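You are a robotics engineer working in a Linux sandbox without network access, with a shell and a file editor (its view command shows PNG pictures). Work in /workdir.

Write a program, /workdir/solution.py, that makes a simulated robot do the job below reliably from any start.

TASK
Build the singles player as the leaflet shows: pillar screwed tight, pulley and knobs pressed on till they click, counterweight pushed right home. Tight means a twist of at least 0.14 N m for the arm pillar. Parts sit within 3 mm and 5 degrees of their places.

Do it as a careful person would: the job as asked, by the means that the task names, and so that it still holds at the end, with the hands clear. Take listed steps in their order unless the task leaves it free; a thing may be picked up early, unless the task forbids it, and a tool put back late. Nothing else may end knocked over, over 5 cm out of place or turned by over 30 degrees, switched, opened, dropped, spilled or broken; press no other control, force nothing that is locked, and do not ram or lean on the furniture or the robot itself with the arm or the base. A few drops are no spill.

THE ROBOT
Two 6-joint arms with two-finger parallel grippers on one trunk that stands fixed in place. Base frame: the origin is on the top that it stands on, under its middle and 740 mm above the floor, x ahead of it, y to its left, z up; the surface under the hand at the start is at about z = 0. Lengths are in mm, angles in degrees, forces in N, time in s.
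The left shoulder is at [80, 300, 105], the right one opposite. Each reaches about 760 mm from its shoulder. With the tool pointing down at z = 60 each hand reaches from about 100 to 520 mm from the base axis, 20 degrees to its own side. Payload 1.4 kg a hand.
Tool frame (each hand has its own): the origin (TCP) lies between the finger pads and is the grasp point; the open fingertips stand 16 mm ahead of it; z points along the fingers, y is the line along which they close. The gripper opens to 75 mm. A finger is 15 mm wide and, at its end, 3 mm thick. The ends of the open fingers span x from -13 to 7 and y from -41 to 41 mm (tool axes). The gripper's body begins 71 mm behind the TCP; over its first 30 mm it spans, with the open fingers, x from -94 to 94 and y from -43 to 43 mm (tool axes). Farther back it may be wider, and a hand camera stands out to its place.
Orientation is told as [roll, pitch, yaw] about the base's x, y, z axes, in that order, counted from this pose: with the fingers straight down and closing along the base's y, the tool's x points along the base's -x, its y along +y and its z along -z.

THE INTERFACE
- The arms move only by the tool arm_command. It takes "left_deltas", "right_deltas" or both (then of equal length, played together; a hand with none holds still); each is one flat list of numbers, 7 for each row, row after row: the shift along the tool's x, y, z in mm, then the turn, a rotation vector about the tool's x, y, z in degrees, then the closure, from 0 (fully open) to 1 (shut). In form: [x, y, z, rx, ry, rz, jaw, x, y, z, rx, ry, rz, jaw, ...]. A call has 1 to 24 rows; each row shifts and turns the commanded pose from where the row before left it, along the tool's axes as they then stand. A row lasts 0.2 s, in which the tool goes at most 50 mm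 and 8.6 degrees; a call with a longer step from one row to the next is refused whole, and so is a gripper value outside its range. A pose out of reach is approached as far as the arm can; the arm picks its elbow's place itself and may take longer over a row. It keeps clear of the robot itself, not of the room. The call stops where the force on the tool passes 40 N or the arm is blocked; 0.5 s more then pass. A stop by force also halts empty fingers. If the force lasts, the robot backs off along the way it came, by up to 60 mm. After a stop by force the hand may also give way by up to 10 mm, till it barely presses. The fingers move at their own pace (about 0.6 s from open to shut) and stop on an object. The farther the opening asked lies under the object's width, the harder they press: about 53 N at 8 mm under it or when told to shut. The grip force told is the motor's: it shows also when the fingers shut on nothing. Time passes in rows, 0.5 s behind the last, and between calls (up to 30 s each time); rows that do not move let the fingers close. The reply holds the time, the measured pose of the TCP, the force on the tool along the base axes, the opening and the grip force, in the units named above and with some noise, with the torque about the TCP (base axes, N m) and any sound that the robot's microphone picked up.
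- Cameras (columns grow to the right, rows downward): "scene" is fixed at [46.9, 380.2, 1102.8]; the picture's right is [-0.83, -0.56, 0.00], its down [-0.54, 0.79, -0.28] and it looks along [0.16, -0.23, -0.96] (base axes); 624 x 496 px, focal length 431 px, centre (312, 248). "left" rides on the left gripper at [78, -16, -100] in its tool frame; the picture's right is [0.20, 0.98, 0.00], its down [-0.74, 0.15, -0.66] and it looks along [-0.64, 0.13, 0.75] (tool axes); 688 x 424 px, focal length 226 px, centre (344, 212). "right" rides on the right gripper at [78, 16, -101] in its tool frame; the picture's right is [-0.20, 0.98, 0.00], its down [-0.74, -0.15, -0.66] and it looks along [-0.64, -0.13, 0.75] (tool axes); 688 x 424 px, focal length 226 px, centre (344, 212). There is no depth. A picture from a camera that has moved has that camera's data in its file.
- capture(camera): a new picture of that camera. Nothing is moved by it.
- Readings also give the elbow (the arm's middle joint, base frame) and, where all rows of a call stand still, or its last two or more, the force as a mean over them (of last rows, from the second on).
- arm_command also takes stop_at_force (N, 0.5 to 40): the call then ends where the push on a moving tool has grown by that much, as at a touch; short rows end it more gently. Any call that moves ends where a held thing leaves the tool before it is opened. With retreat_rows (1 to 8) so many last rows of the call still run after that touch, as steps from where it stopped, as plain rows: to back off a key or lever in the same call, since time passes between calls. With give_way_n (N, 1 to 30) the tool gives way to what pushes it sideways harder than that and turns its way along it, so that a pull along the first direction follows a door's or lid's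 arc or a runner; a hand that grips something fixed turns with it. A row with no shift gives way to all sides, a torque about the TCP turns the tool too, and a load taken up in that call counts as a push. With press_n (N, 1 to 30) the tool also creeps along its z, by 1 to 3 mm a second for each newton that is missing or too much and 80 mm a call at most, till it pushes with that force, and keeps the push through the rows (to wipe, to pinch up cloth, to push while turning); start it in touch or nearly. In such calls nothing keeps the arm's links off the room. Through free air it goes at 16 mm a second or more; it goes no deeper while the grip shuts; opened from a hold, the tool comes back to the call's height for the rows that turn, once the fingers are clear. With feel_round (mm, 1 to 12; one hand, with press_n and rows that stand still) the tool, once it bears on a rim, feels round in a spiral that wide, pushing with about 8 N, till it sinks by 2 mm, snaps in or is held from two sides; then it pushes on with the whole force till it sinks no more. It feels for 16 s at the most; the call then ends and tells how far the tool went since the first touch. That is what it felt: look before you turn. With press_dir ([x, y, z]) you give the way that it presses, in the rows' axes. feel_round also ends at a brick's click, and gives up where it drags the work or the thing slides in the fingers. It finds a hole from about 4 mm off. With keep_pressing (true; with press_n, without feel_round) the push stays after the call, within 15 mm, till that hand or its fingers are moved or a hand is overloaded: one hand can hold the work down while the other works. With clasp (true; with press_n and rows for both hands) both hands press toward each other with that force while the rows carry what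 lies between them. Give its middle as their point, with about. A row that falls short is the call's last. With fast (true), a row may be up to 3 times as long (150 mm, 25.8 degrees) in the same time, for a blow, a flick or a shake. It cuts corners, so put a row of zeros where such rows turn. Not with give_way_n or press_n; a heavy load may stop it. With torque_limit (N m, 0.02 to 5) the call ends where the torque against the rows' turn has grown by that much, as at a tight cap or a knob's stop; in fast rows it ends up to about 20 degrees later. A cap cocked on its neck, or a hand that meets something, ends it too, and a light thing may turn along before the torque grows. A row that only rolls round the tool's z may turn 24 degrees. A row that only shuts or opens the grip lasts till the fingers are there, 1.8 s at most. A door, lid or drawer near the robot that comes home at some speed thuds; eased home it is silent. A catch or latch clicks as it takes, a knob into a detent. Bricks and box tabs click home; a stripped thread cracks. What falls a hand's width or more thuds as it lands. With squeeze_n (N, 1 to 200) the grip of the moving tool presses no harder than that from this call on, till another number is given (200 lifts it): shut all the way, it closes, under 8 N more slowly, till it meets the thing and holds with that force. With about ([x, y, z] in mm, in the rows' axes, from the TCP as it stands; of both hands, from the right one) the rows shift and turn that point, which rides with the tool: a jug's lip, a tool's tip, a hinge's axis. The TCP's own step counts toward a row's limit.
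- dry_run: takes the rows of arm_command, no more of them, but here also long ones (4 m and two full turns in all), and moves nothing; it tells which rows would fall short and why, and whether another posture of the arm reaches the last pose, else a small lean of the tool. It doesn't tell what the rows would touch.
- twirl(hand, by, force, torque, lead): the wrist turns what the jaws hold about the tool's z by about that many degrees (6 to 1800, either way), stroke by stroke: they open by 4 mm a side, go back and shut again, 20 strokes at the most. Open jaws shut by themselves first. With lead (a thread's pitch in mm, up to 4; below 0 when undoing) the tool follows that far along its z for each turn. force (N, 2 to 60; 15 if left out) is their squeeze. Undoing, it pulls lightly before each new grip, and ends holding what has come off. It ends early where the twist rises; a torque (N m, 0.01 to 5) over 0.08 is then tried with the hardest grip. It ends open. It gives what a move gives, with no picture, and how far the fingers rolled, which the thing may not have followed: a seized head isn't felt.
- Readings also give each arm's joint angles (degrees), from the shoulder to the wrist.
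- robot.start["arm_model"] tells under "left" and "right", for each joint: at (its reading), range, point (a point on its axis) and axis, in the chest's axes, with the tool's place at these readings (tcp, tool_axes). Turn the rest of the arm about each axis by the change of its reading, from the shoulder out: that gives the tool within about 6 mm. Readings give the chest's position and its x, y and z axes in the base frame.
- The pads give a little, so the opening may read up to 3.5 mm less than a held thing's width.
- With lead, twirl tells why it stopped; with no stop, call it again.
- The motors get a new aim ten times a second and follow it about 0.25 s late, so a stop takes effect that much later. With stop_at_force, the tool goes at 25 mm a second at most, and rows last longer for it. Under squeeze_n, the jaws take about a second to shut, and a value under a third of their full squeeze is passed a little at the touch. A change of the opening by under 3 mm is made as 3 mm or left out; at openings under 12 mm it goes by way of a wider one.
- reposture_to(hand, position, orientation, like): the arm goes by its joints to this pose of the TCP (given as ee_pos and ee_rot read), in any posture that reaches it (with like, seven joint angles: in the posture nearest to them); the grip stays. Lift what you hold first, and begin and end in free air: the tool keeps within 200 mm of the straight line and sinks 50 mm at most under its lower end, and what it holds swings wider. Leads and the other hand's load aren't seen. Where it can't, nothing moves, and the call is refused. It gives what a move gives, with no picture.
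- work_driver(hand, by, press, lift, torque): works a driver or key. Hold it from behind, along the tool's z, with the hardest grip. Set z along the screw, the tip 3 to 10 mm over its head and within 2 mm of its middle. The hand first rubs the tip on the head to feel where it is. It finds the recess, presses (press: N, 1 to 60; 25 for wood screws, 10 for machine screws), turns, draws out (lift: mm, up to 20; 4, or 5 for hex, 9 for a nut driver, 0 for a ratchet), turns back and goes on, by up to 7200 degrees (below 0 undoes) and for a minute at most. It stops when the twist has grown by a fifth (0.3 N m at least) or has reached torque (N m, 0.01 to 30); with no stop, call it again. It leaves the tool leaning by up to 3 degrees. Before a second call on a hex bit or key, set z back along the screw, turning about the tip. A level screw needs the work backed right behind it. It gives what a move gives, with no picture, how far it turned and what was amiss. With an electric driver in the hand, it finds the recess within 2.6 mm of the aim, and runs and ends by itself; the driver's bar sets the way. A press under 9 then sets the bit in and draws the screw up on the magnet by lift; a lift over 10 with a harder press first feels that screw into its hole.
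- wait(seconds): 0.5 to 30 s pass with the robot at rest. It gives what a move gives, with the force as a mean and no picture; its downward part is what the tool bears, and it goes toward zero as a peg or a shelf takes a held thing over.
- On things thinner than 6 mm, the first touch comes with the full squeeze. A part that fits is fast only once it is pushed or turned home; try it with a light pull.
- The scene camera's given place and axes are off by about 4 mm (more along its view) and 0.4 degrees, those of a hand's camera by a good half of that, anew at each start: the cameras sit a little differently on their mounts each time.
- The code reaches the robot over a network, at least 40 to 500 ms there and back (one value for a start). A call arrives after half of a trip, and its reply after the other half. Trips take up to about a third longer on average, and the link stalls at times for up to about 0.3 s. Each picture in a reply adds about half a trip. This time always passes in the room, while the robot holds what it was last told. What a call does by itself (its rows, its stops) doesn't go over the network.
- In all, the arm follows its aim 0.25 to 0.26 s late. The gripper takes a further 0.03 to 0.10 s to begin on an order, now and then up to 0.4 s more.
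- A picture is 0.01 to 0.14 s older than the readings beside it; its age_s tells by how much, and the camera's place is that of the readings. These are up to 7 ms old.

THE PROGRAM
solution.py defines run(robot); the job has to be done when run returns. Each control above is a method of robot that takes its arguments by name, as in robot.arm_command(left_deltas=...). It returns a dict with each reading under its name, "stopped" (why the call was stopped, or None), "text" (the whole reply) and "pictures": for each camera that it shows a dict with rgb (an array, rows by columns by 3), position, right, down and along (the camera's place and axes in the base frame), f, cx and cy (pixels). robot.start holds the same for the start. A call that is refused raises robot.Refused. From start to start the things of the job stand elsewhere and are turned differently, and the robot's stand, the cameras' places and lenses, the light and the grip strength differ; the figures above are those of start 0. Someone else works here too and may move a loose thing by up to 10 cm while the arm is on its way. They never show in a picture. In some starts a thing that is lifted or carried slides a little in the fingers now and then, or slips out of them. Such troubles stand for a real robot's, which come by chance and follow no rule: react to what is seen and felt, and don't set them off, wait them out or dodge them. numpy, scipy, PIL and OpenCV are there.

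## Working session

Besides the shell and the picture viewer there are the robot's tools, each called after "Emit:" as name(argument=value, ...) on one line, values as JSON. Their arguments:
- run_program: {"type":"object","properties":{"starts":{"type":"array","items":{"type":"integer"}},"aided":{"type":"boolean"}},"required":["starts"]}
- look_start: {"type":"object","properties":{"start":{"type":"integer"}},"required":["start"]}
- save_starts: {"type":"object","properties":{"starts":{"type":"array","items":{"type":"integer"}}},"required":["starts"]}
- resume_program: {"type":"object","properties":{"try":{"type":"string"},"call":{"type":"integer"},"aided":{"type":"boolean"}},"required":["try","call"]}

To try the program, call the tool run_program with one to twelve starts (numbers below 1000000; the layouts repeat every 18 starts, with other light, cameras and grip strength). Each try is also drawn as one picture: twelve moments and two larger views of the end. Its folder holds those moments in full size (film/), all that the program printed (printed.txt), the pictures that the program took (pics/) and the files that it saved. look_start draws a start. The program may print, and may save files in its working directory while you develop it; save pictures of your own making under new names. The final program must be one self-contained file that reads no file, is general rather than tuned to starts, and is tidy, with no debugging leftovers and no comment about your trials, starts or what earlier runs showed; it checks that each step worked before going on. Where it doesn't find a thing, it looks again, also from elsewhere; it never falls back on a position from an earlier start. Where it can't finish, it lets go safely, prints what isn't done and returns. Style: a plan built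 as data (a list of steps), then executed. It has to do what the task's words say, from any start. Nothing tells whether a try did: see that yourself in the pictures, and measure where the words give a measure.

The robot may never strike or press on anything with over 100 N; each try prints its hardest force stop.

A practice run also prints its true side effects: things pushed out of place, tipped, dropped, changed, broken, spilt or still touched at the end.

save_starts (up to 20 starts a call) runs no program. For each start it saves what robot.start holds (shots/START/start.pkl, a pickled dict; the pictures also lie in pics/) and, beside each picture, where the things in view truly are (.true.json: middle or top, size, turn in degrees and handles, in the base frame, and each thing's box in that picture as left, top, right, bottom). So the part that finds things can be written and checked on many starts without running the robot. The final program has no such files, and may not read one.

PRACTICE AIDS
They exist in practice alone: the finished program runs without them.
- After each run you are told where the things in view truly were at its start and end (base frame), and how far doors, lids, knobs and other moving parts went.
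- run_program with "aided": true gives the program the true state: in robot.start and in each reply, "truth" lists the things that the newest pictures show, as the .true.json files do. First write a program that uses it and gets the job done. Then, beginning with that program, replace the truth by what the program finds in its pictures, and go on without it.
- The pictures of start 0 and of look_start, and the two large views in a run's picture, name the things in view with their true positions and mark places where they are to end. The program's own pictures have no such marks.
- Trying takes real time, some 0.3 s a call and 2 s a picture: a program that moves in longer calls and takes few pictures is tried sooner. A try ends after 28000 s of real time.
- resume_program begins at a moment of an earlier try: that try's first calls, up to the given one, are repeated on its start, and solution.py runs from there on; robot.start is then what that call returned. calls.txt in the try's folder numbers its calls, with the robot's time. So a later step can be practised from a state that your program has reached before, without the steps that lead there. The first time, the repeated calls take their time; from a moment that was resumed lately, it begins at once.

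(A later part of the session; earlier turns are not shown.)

View /workdir/dev/s311.png

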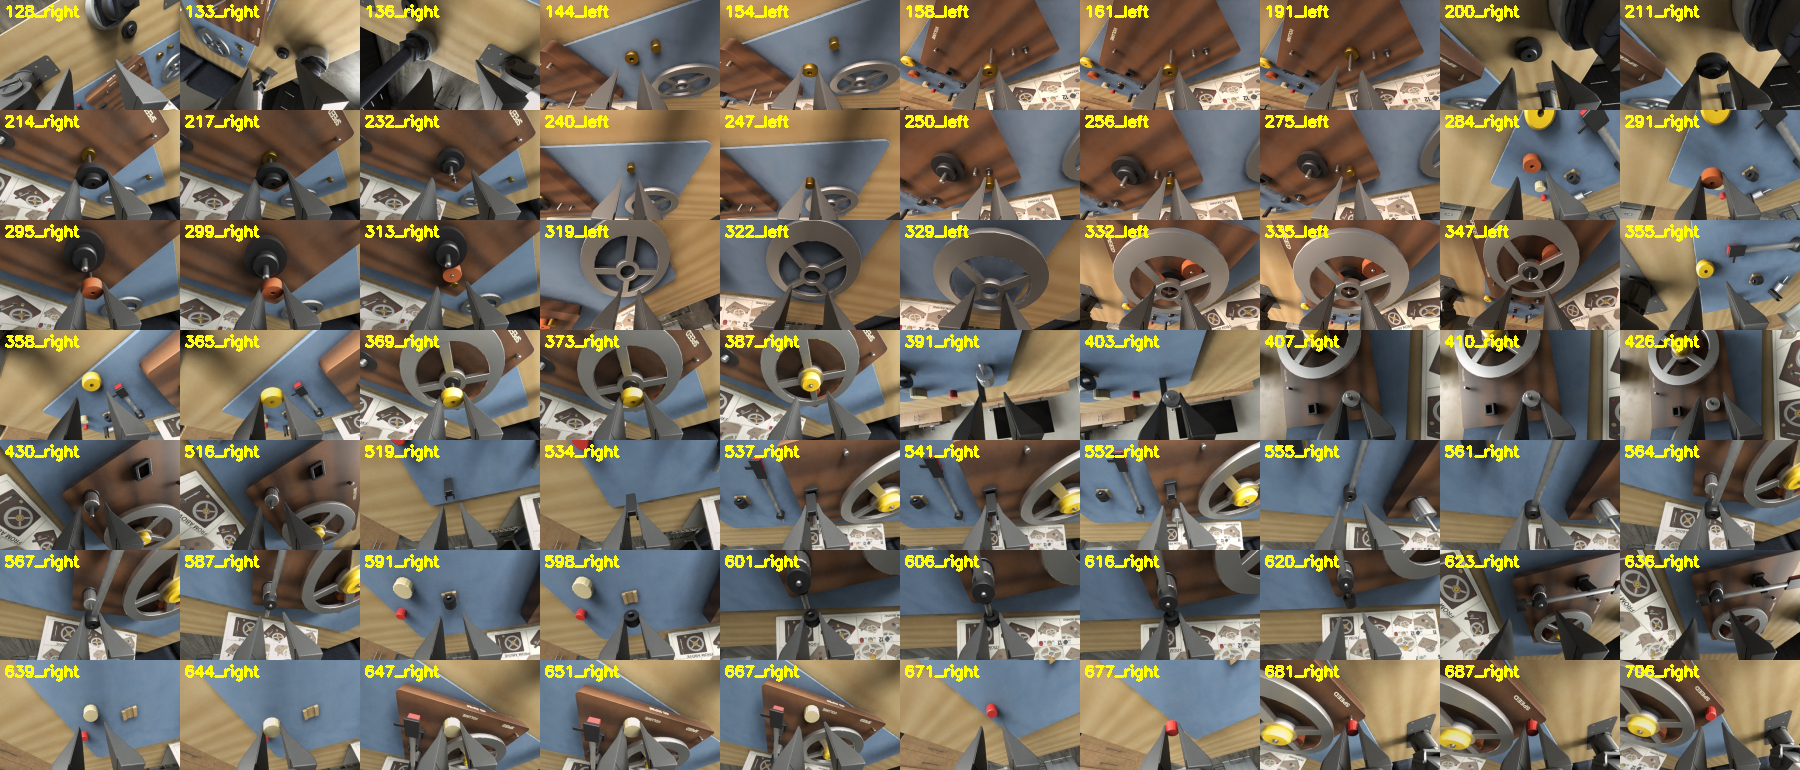

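View /workdir/dev/s313.png

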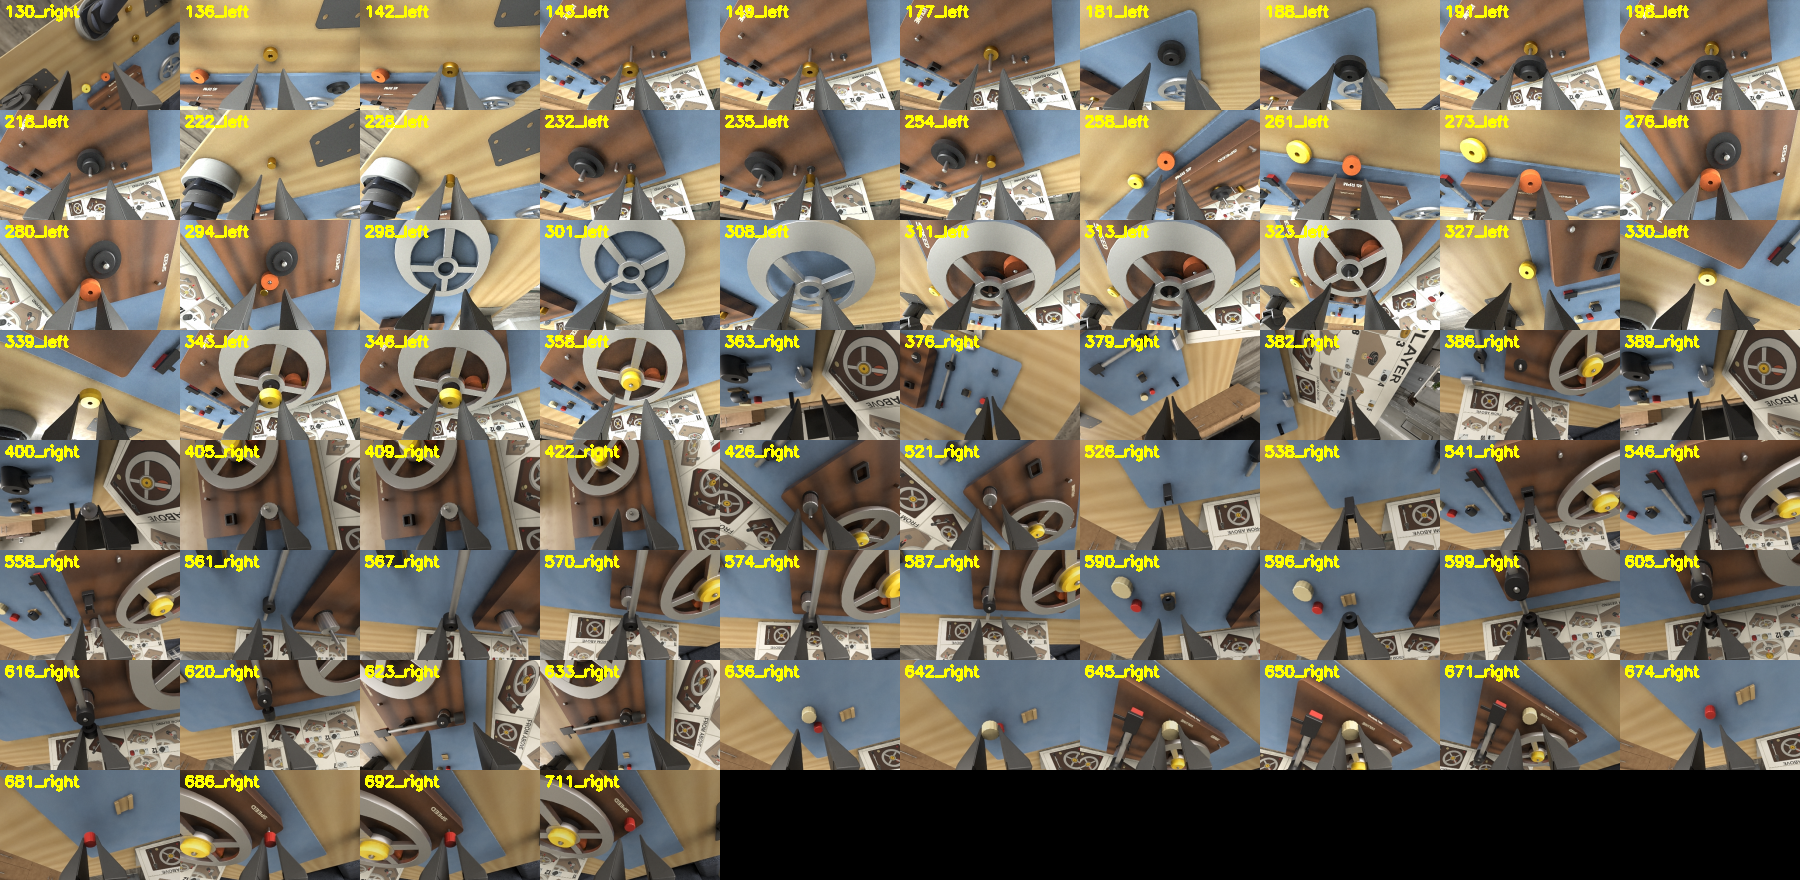

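View /workdir/dev/s315.png

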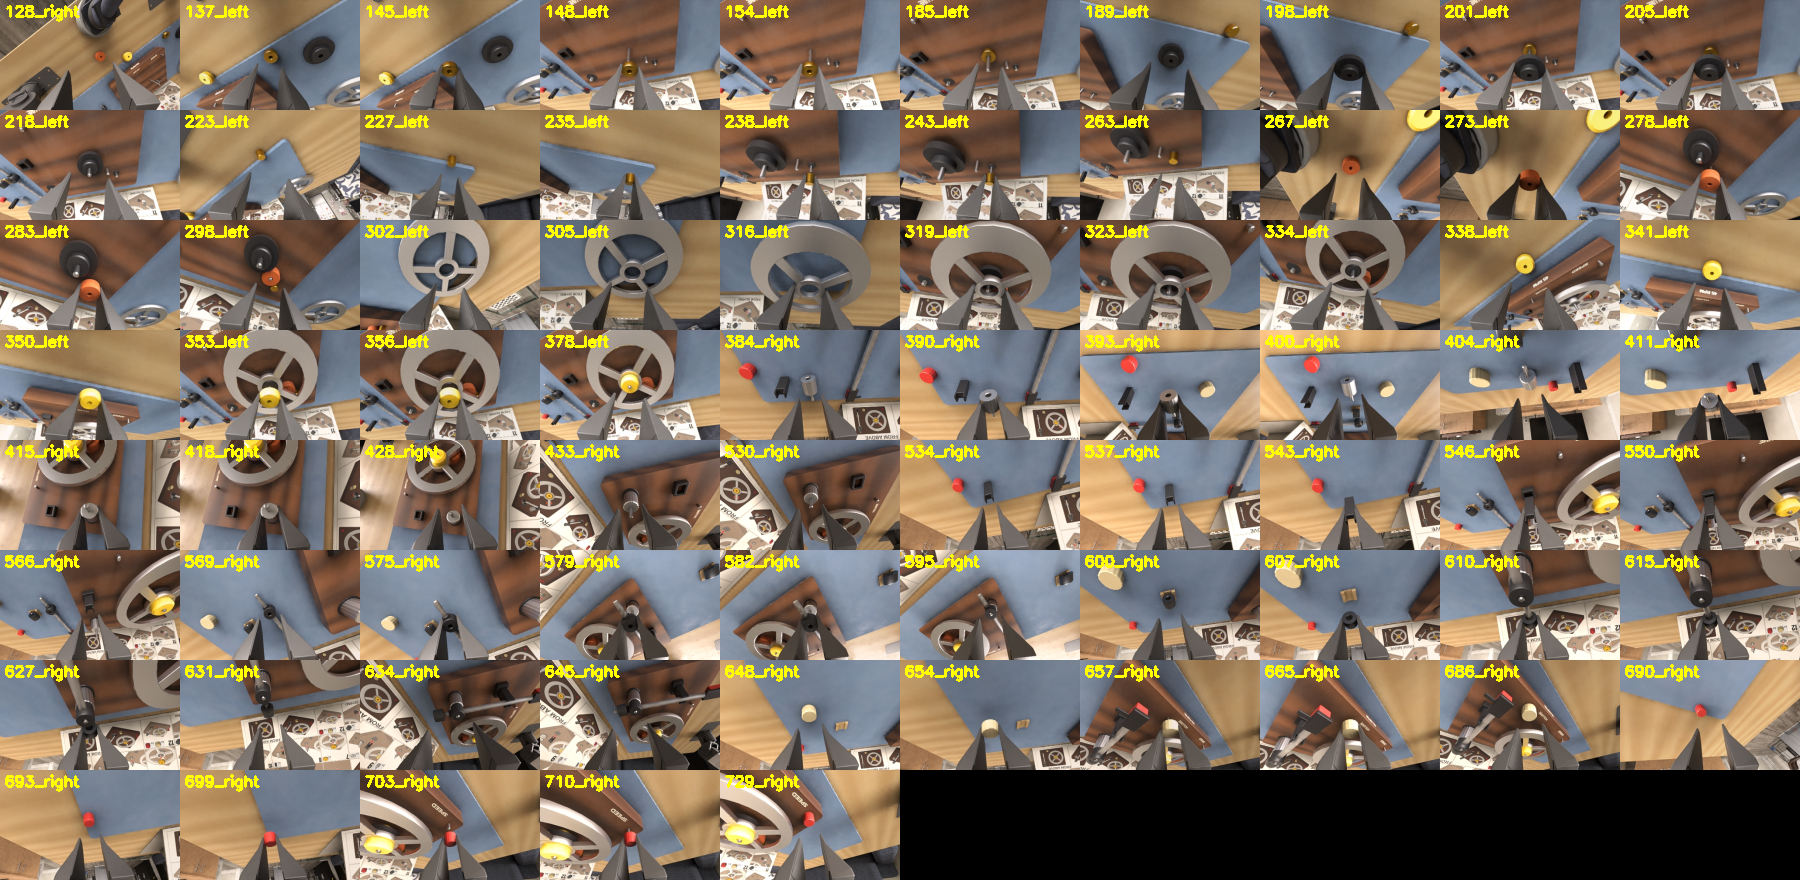

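View /workdir/dev/s316.png

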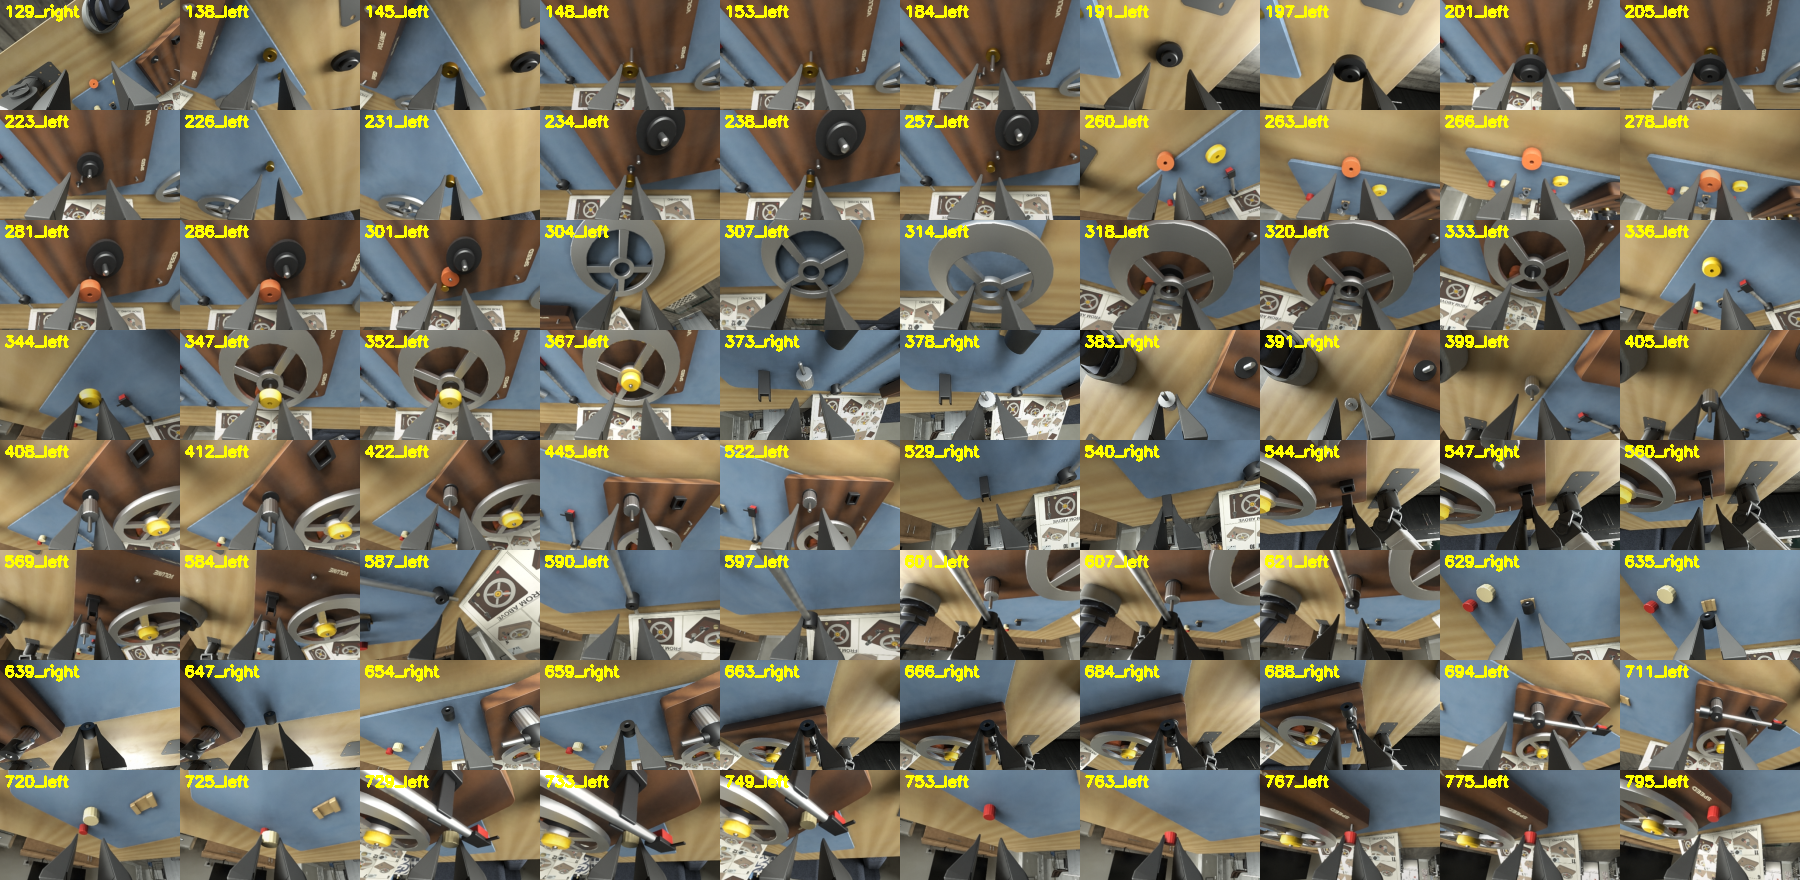

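View /workdir/dev/s318.png

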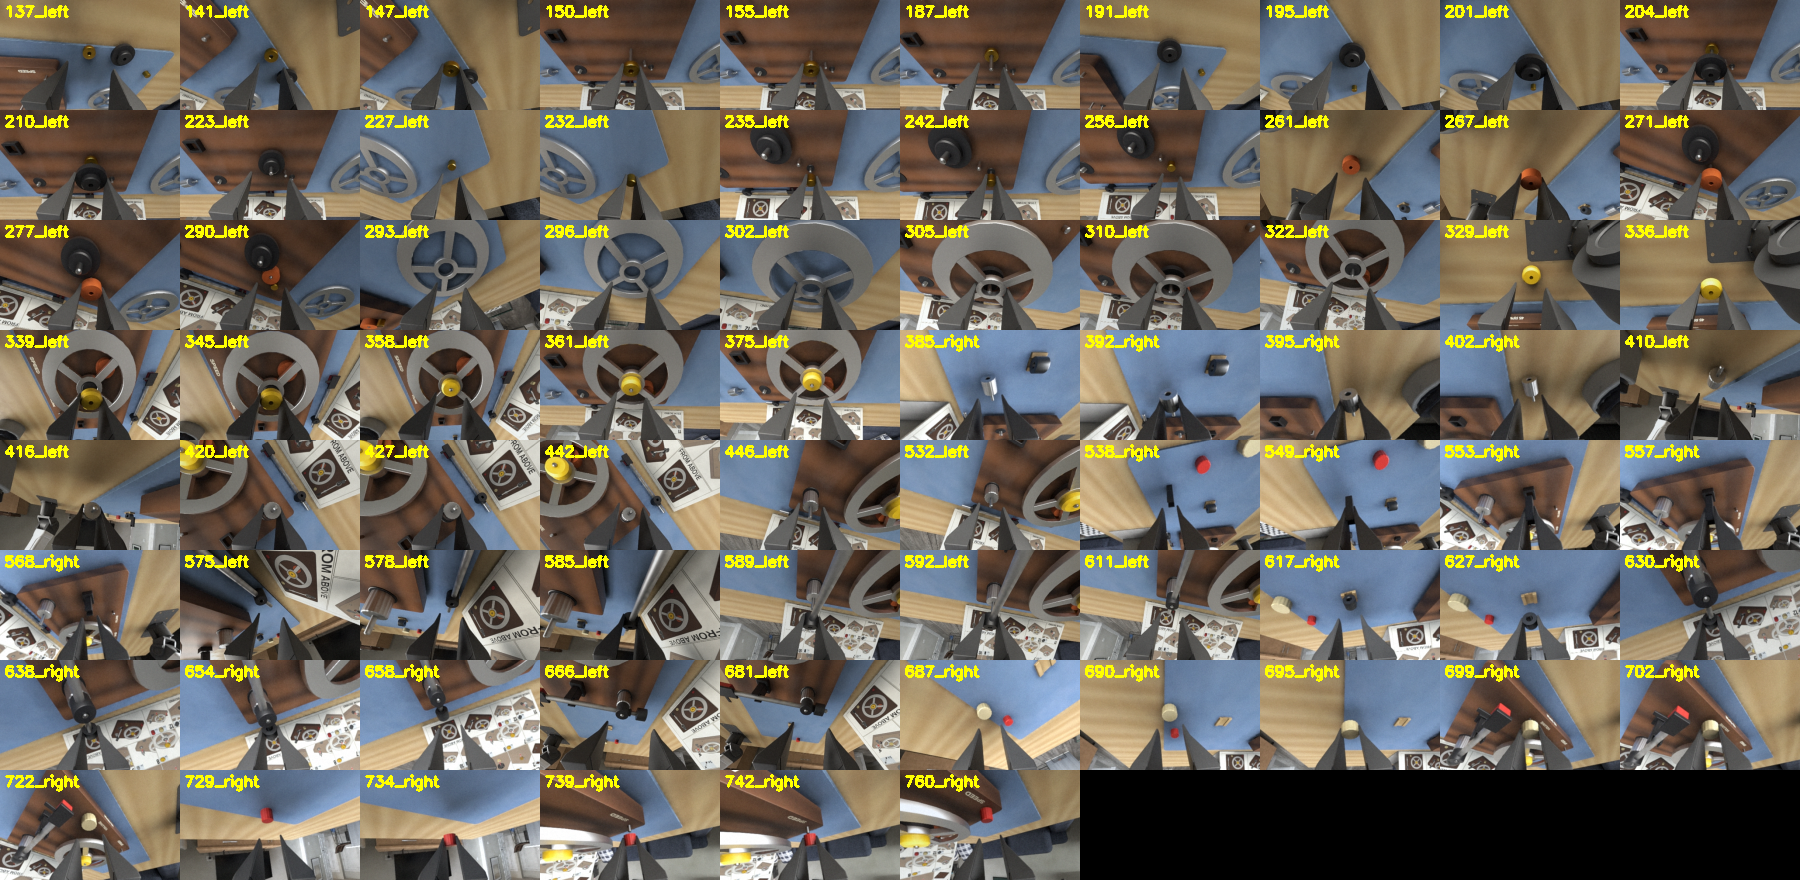

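View /workdir/dev/s321.png

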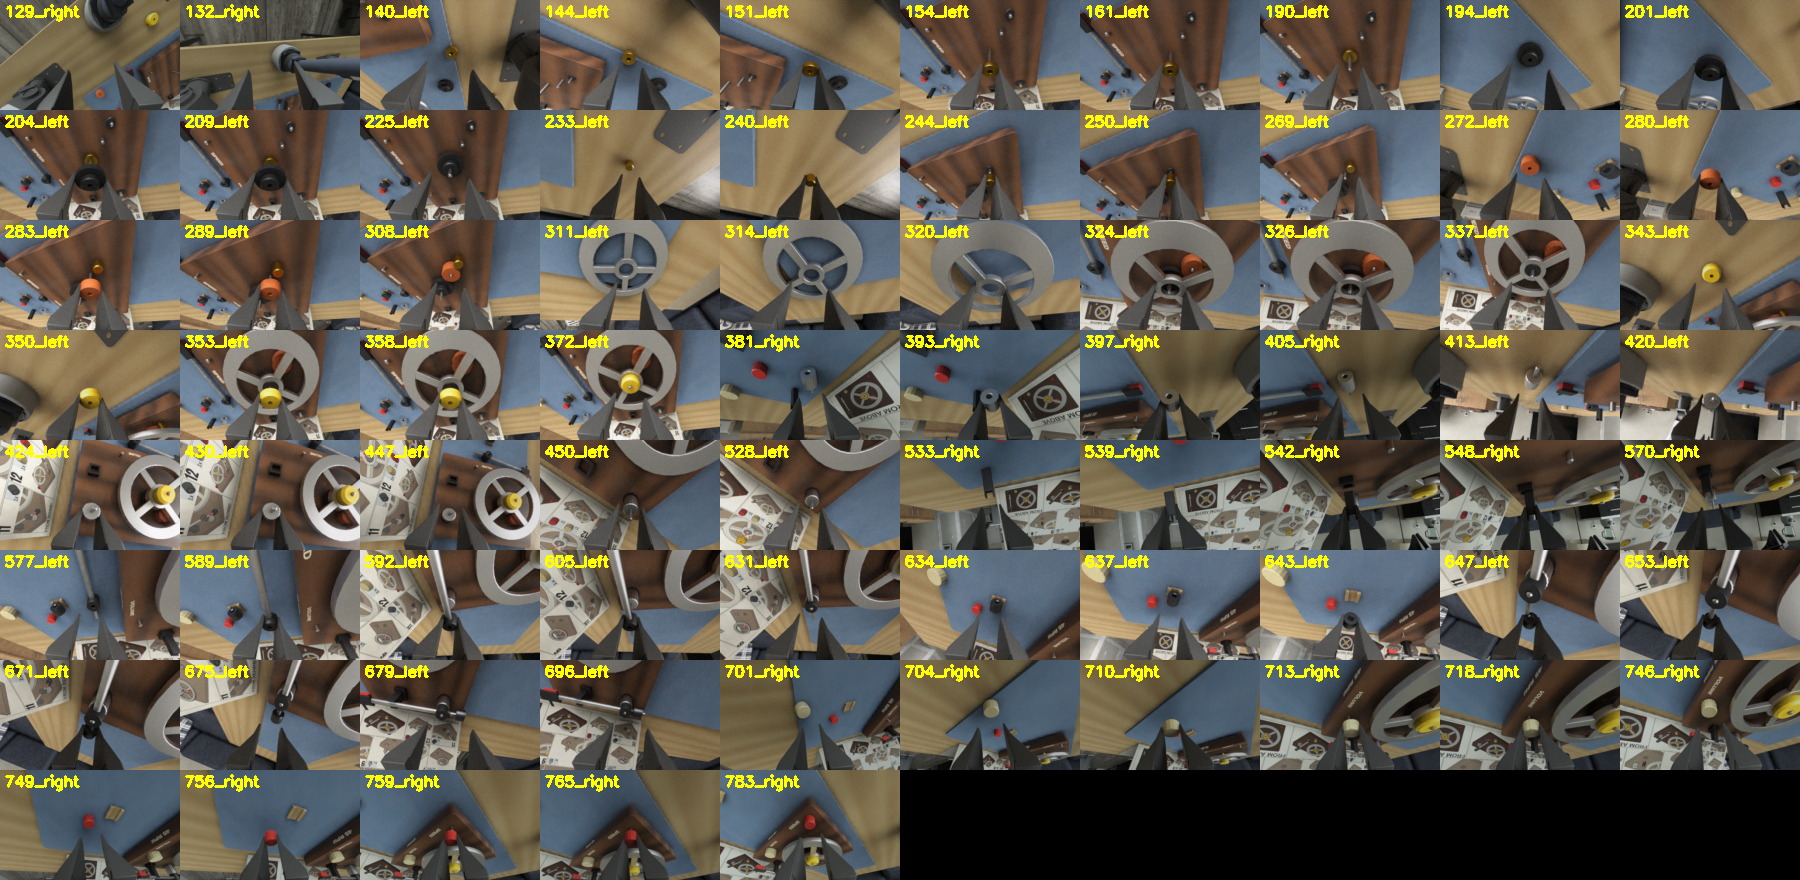

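View /workdir/dev/s325.png

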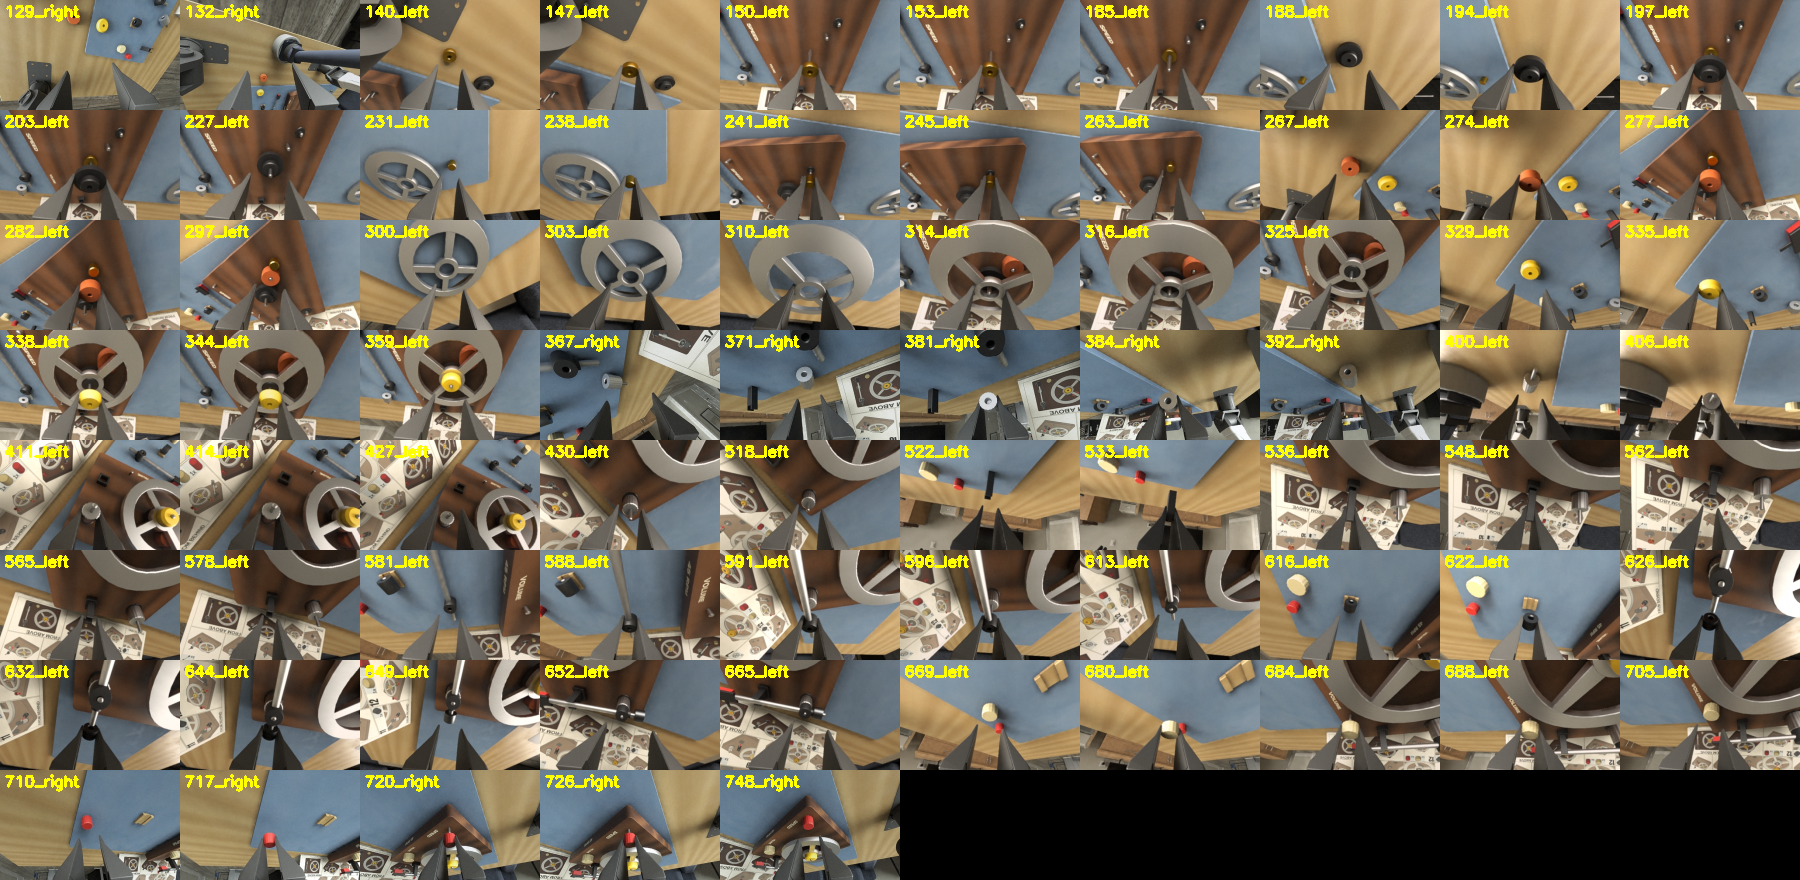

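View /workdir/dev/s327.png

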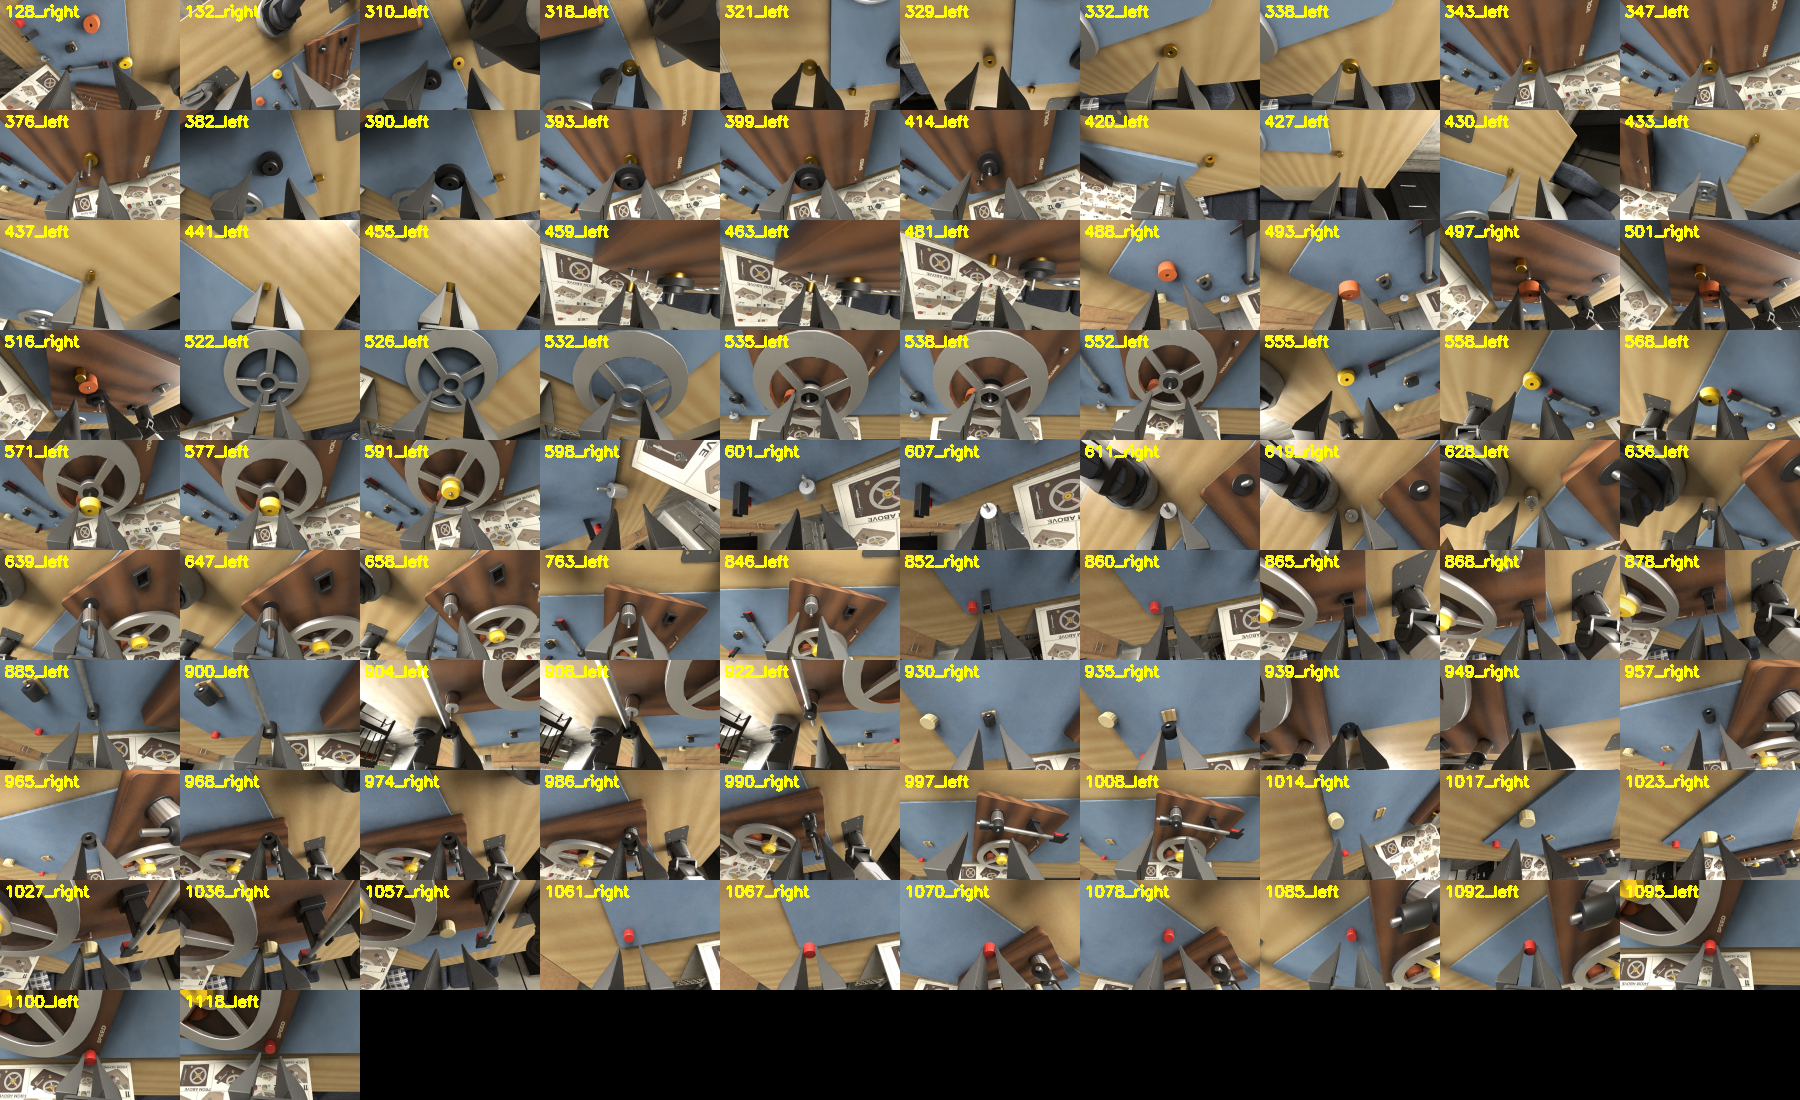

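View /workdir/dev/s332.png

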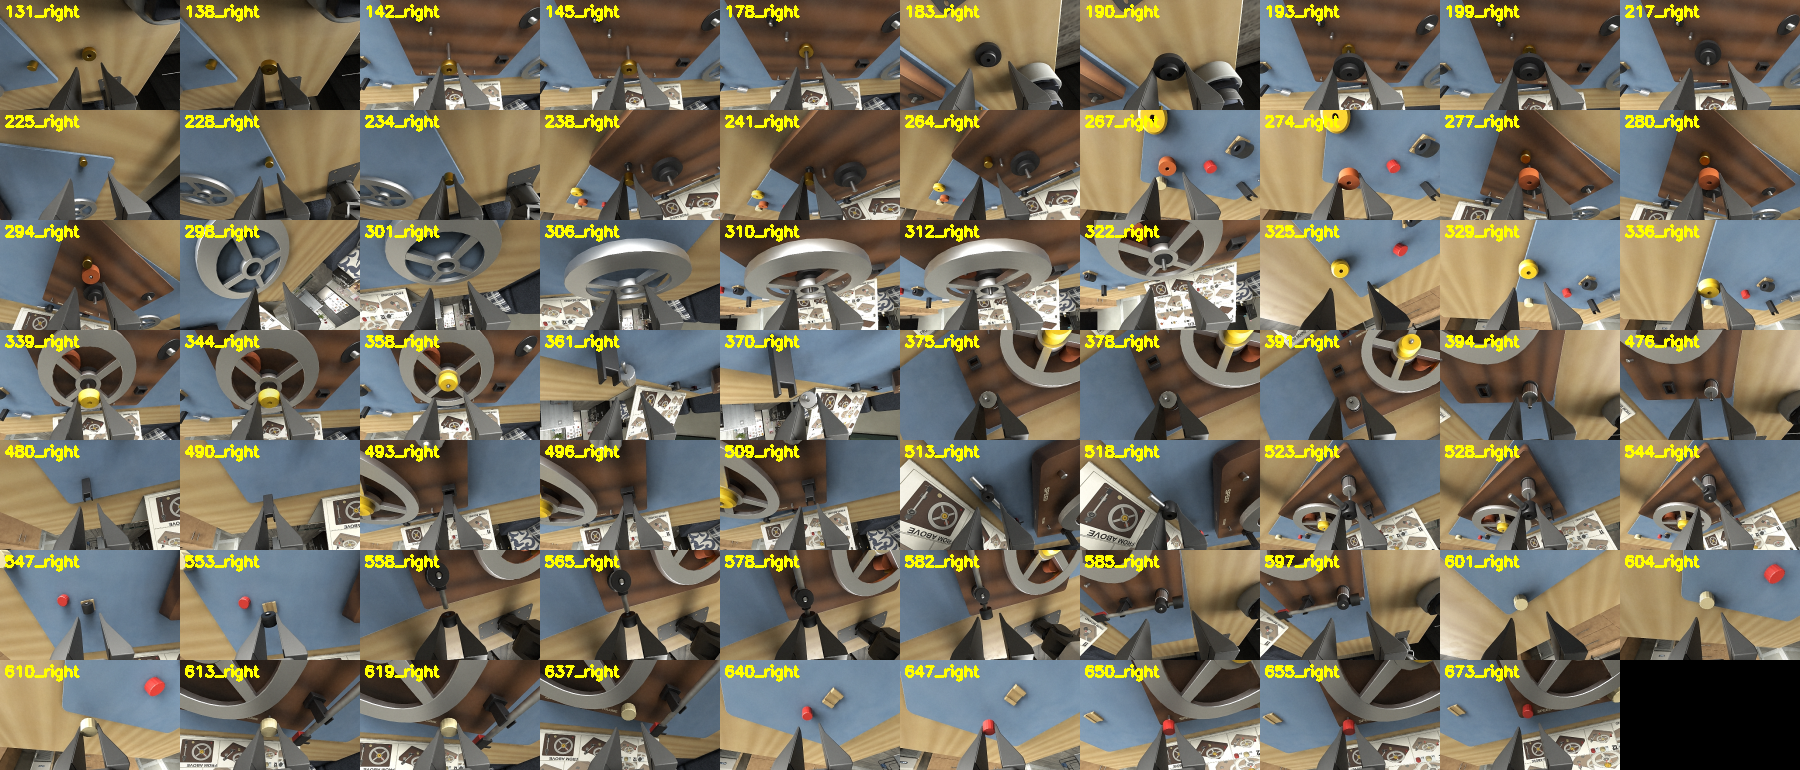

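View /workdir/dev/s335.png

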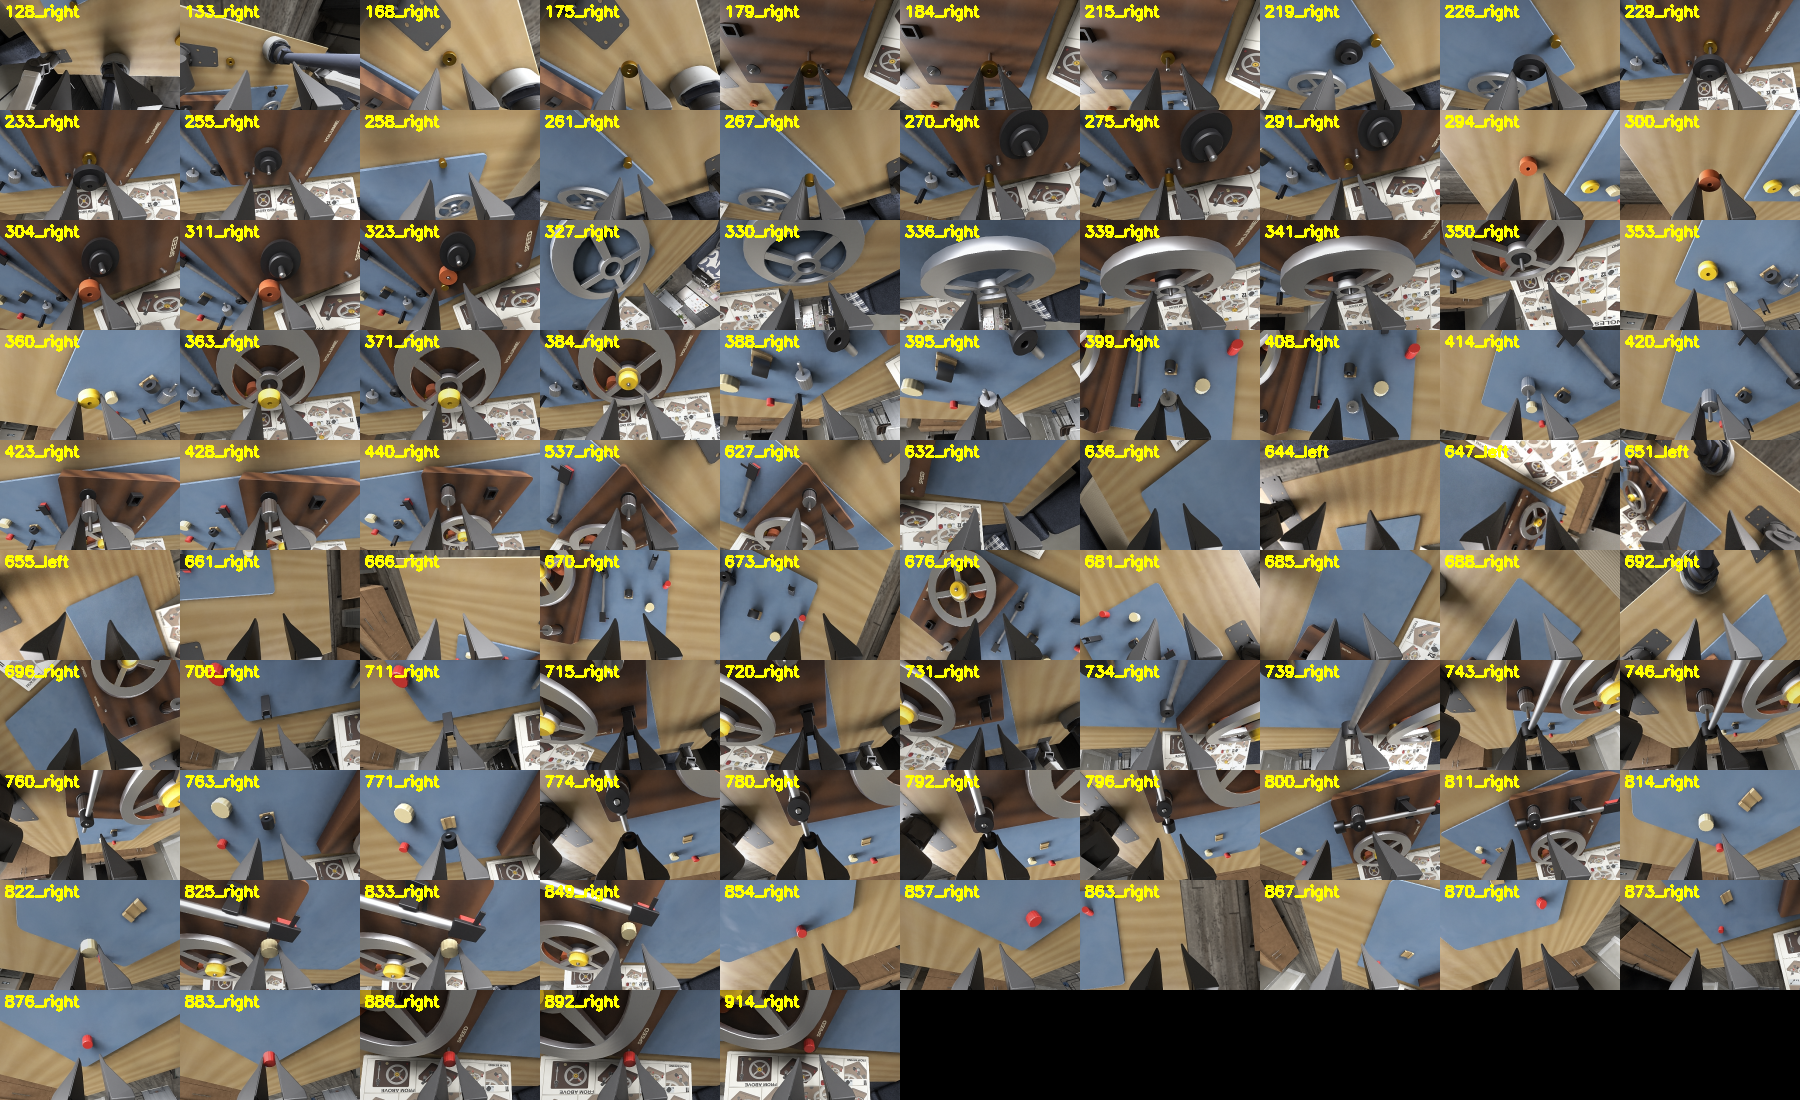

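View /workdir/dev/s338.png

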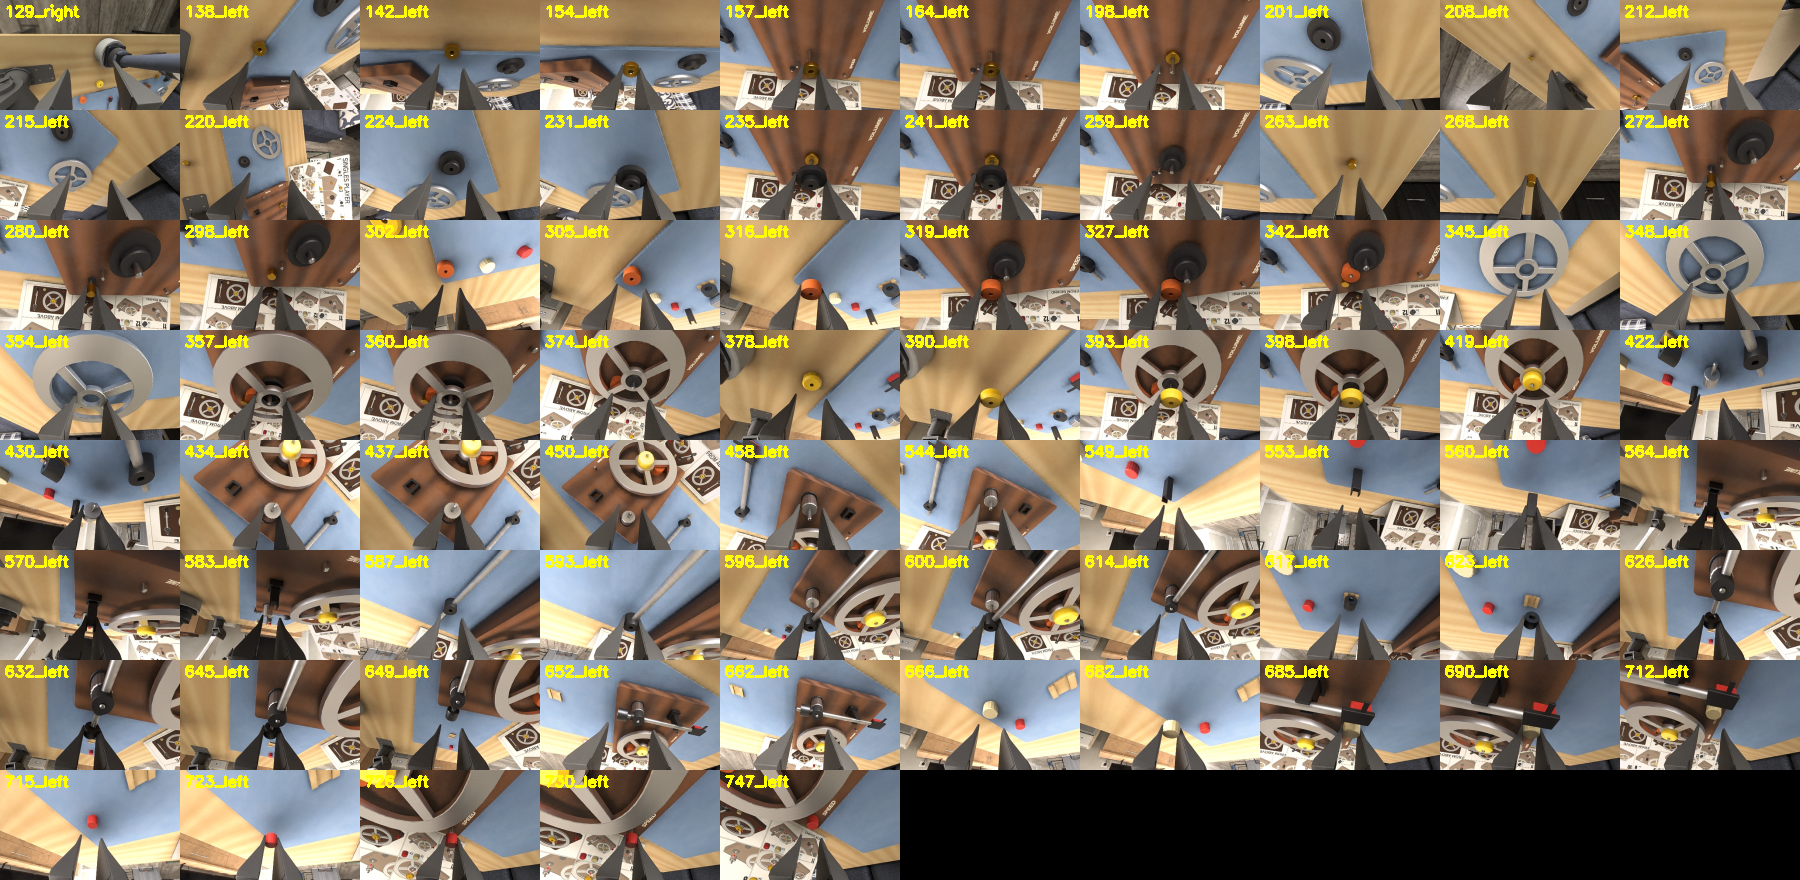

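```bash
cd /workdir; cmp solution.py dev/clean_050.py && python3 -m py_compile solution.py && echo "solution.py is the version that ran"; tail -12 solution.py
```

```text
solution.py is the version that ran

def run(robot):
    builder = Builder(robot)
    try:
        builder.prepare()
        for step in PLAN:
            builder.carry_out(step)
    except (Trouble, robot.Refused) as trouble:
        left = ', '.join(step.part.name for step in PLAN if step not in builder.built)
        print(f'Stopped, as {trouble}. Not fitted: {left}.')
    if builder.leaflet is not None:
        builder.clear_hands()
```

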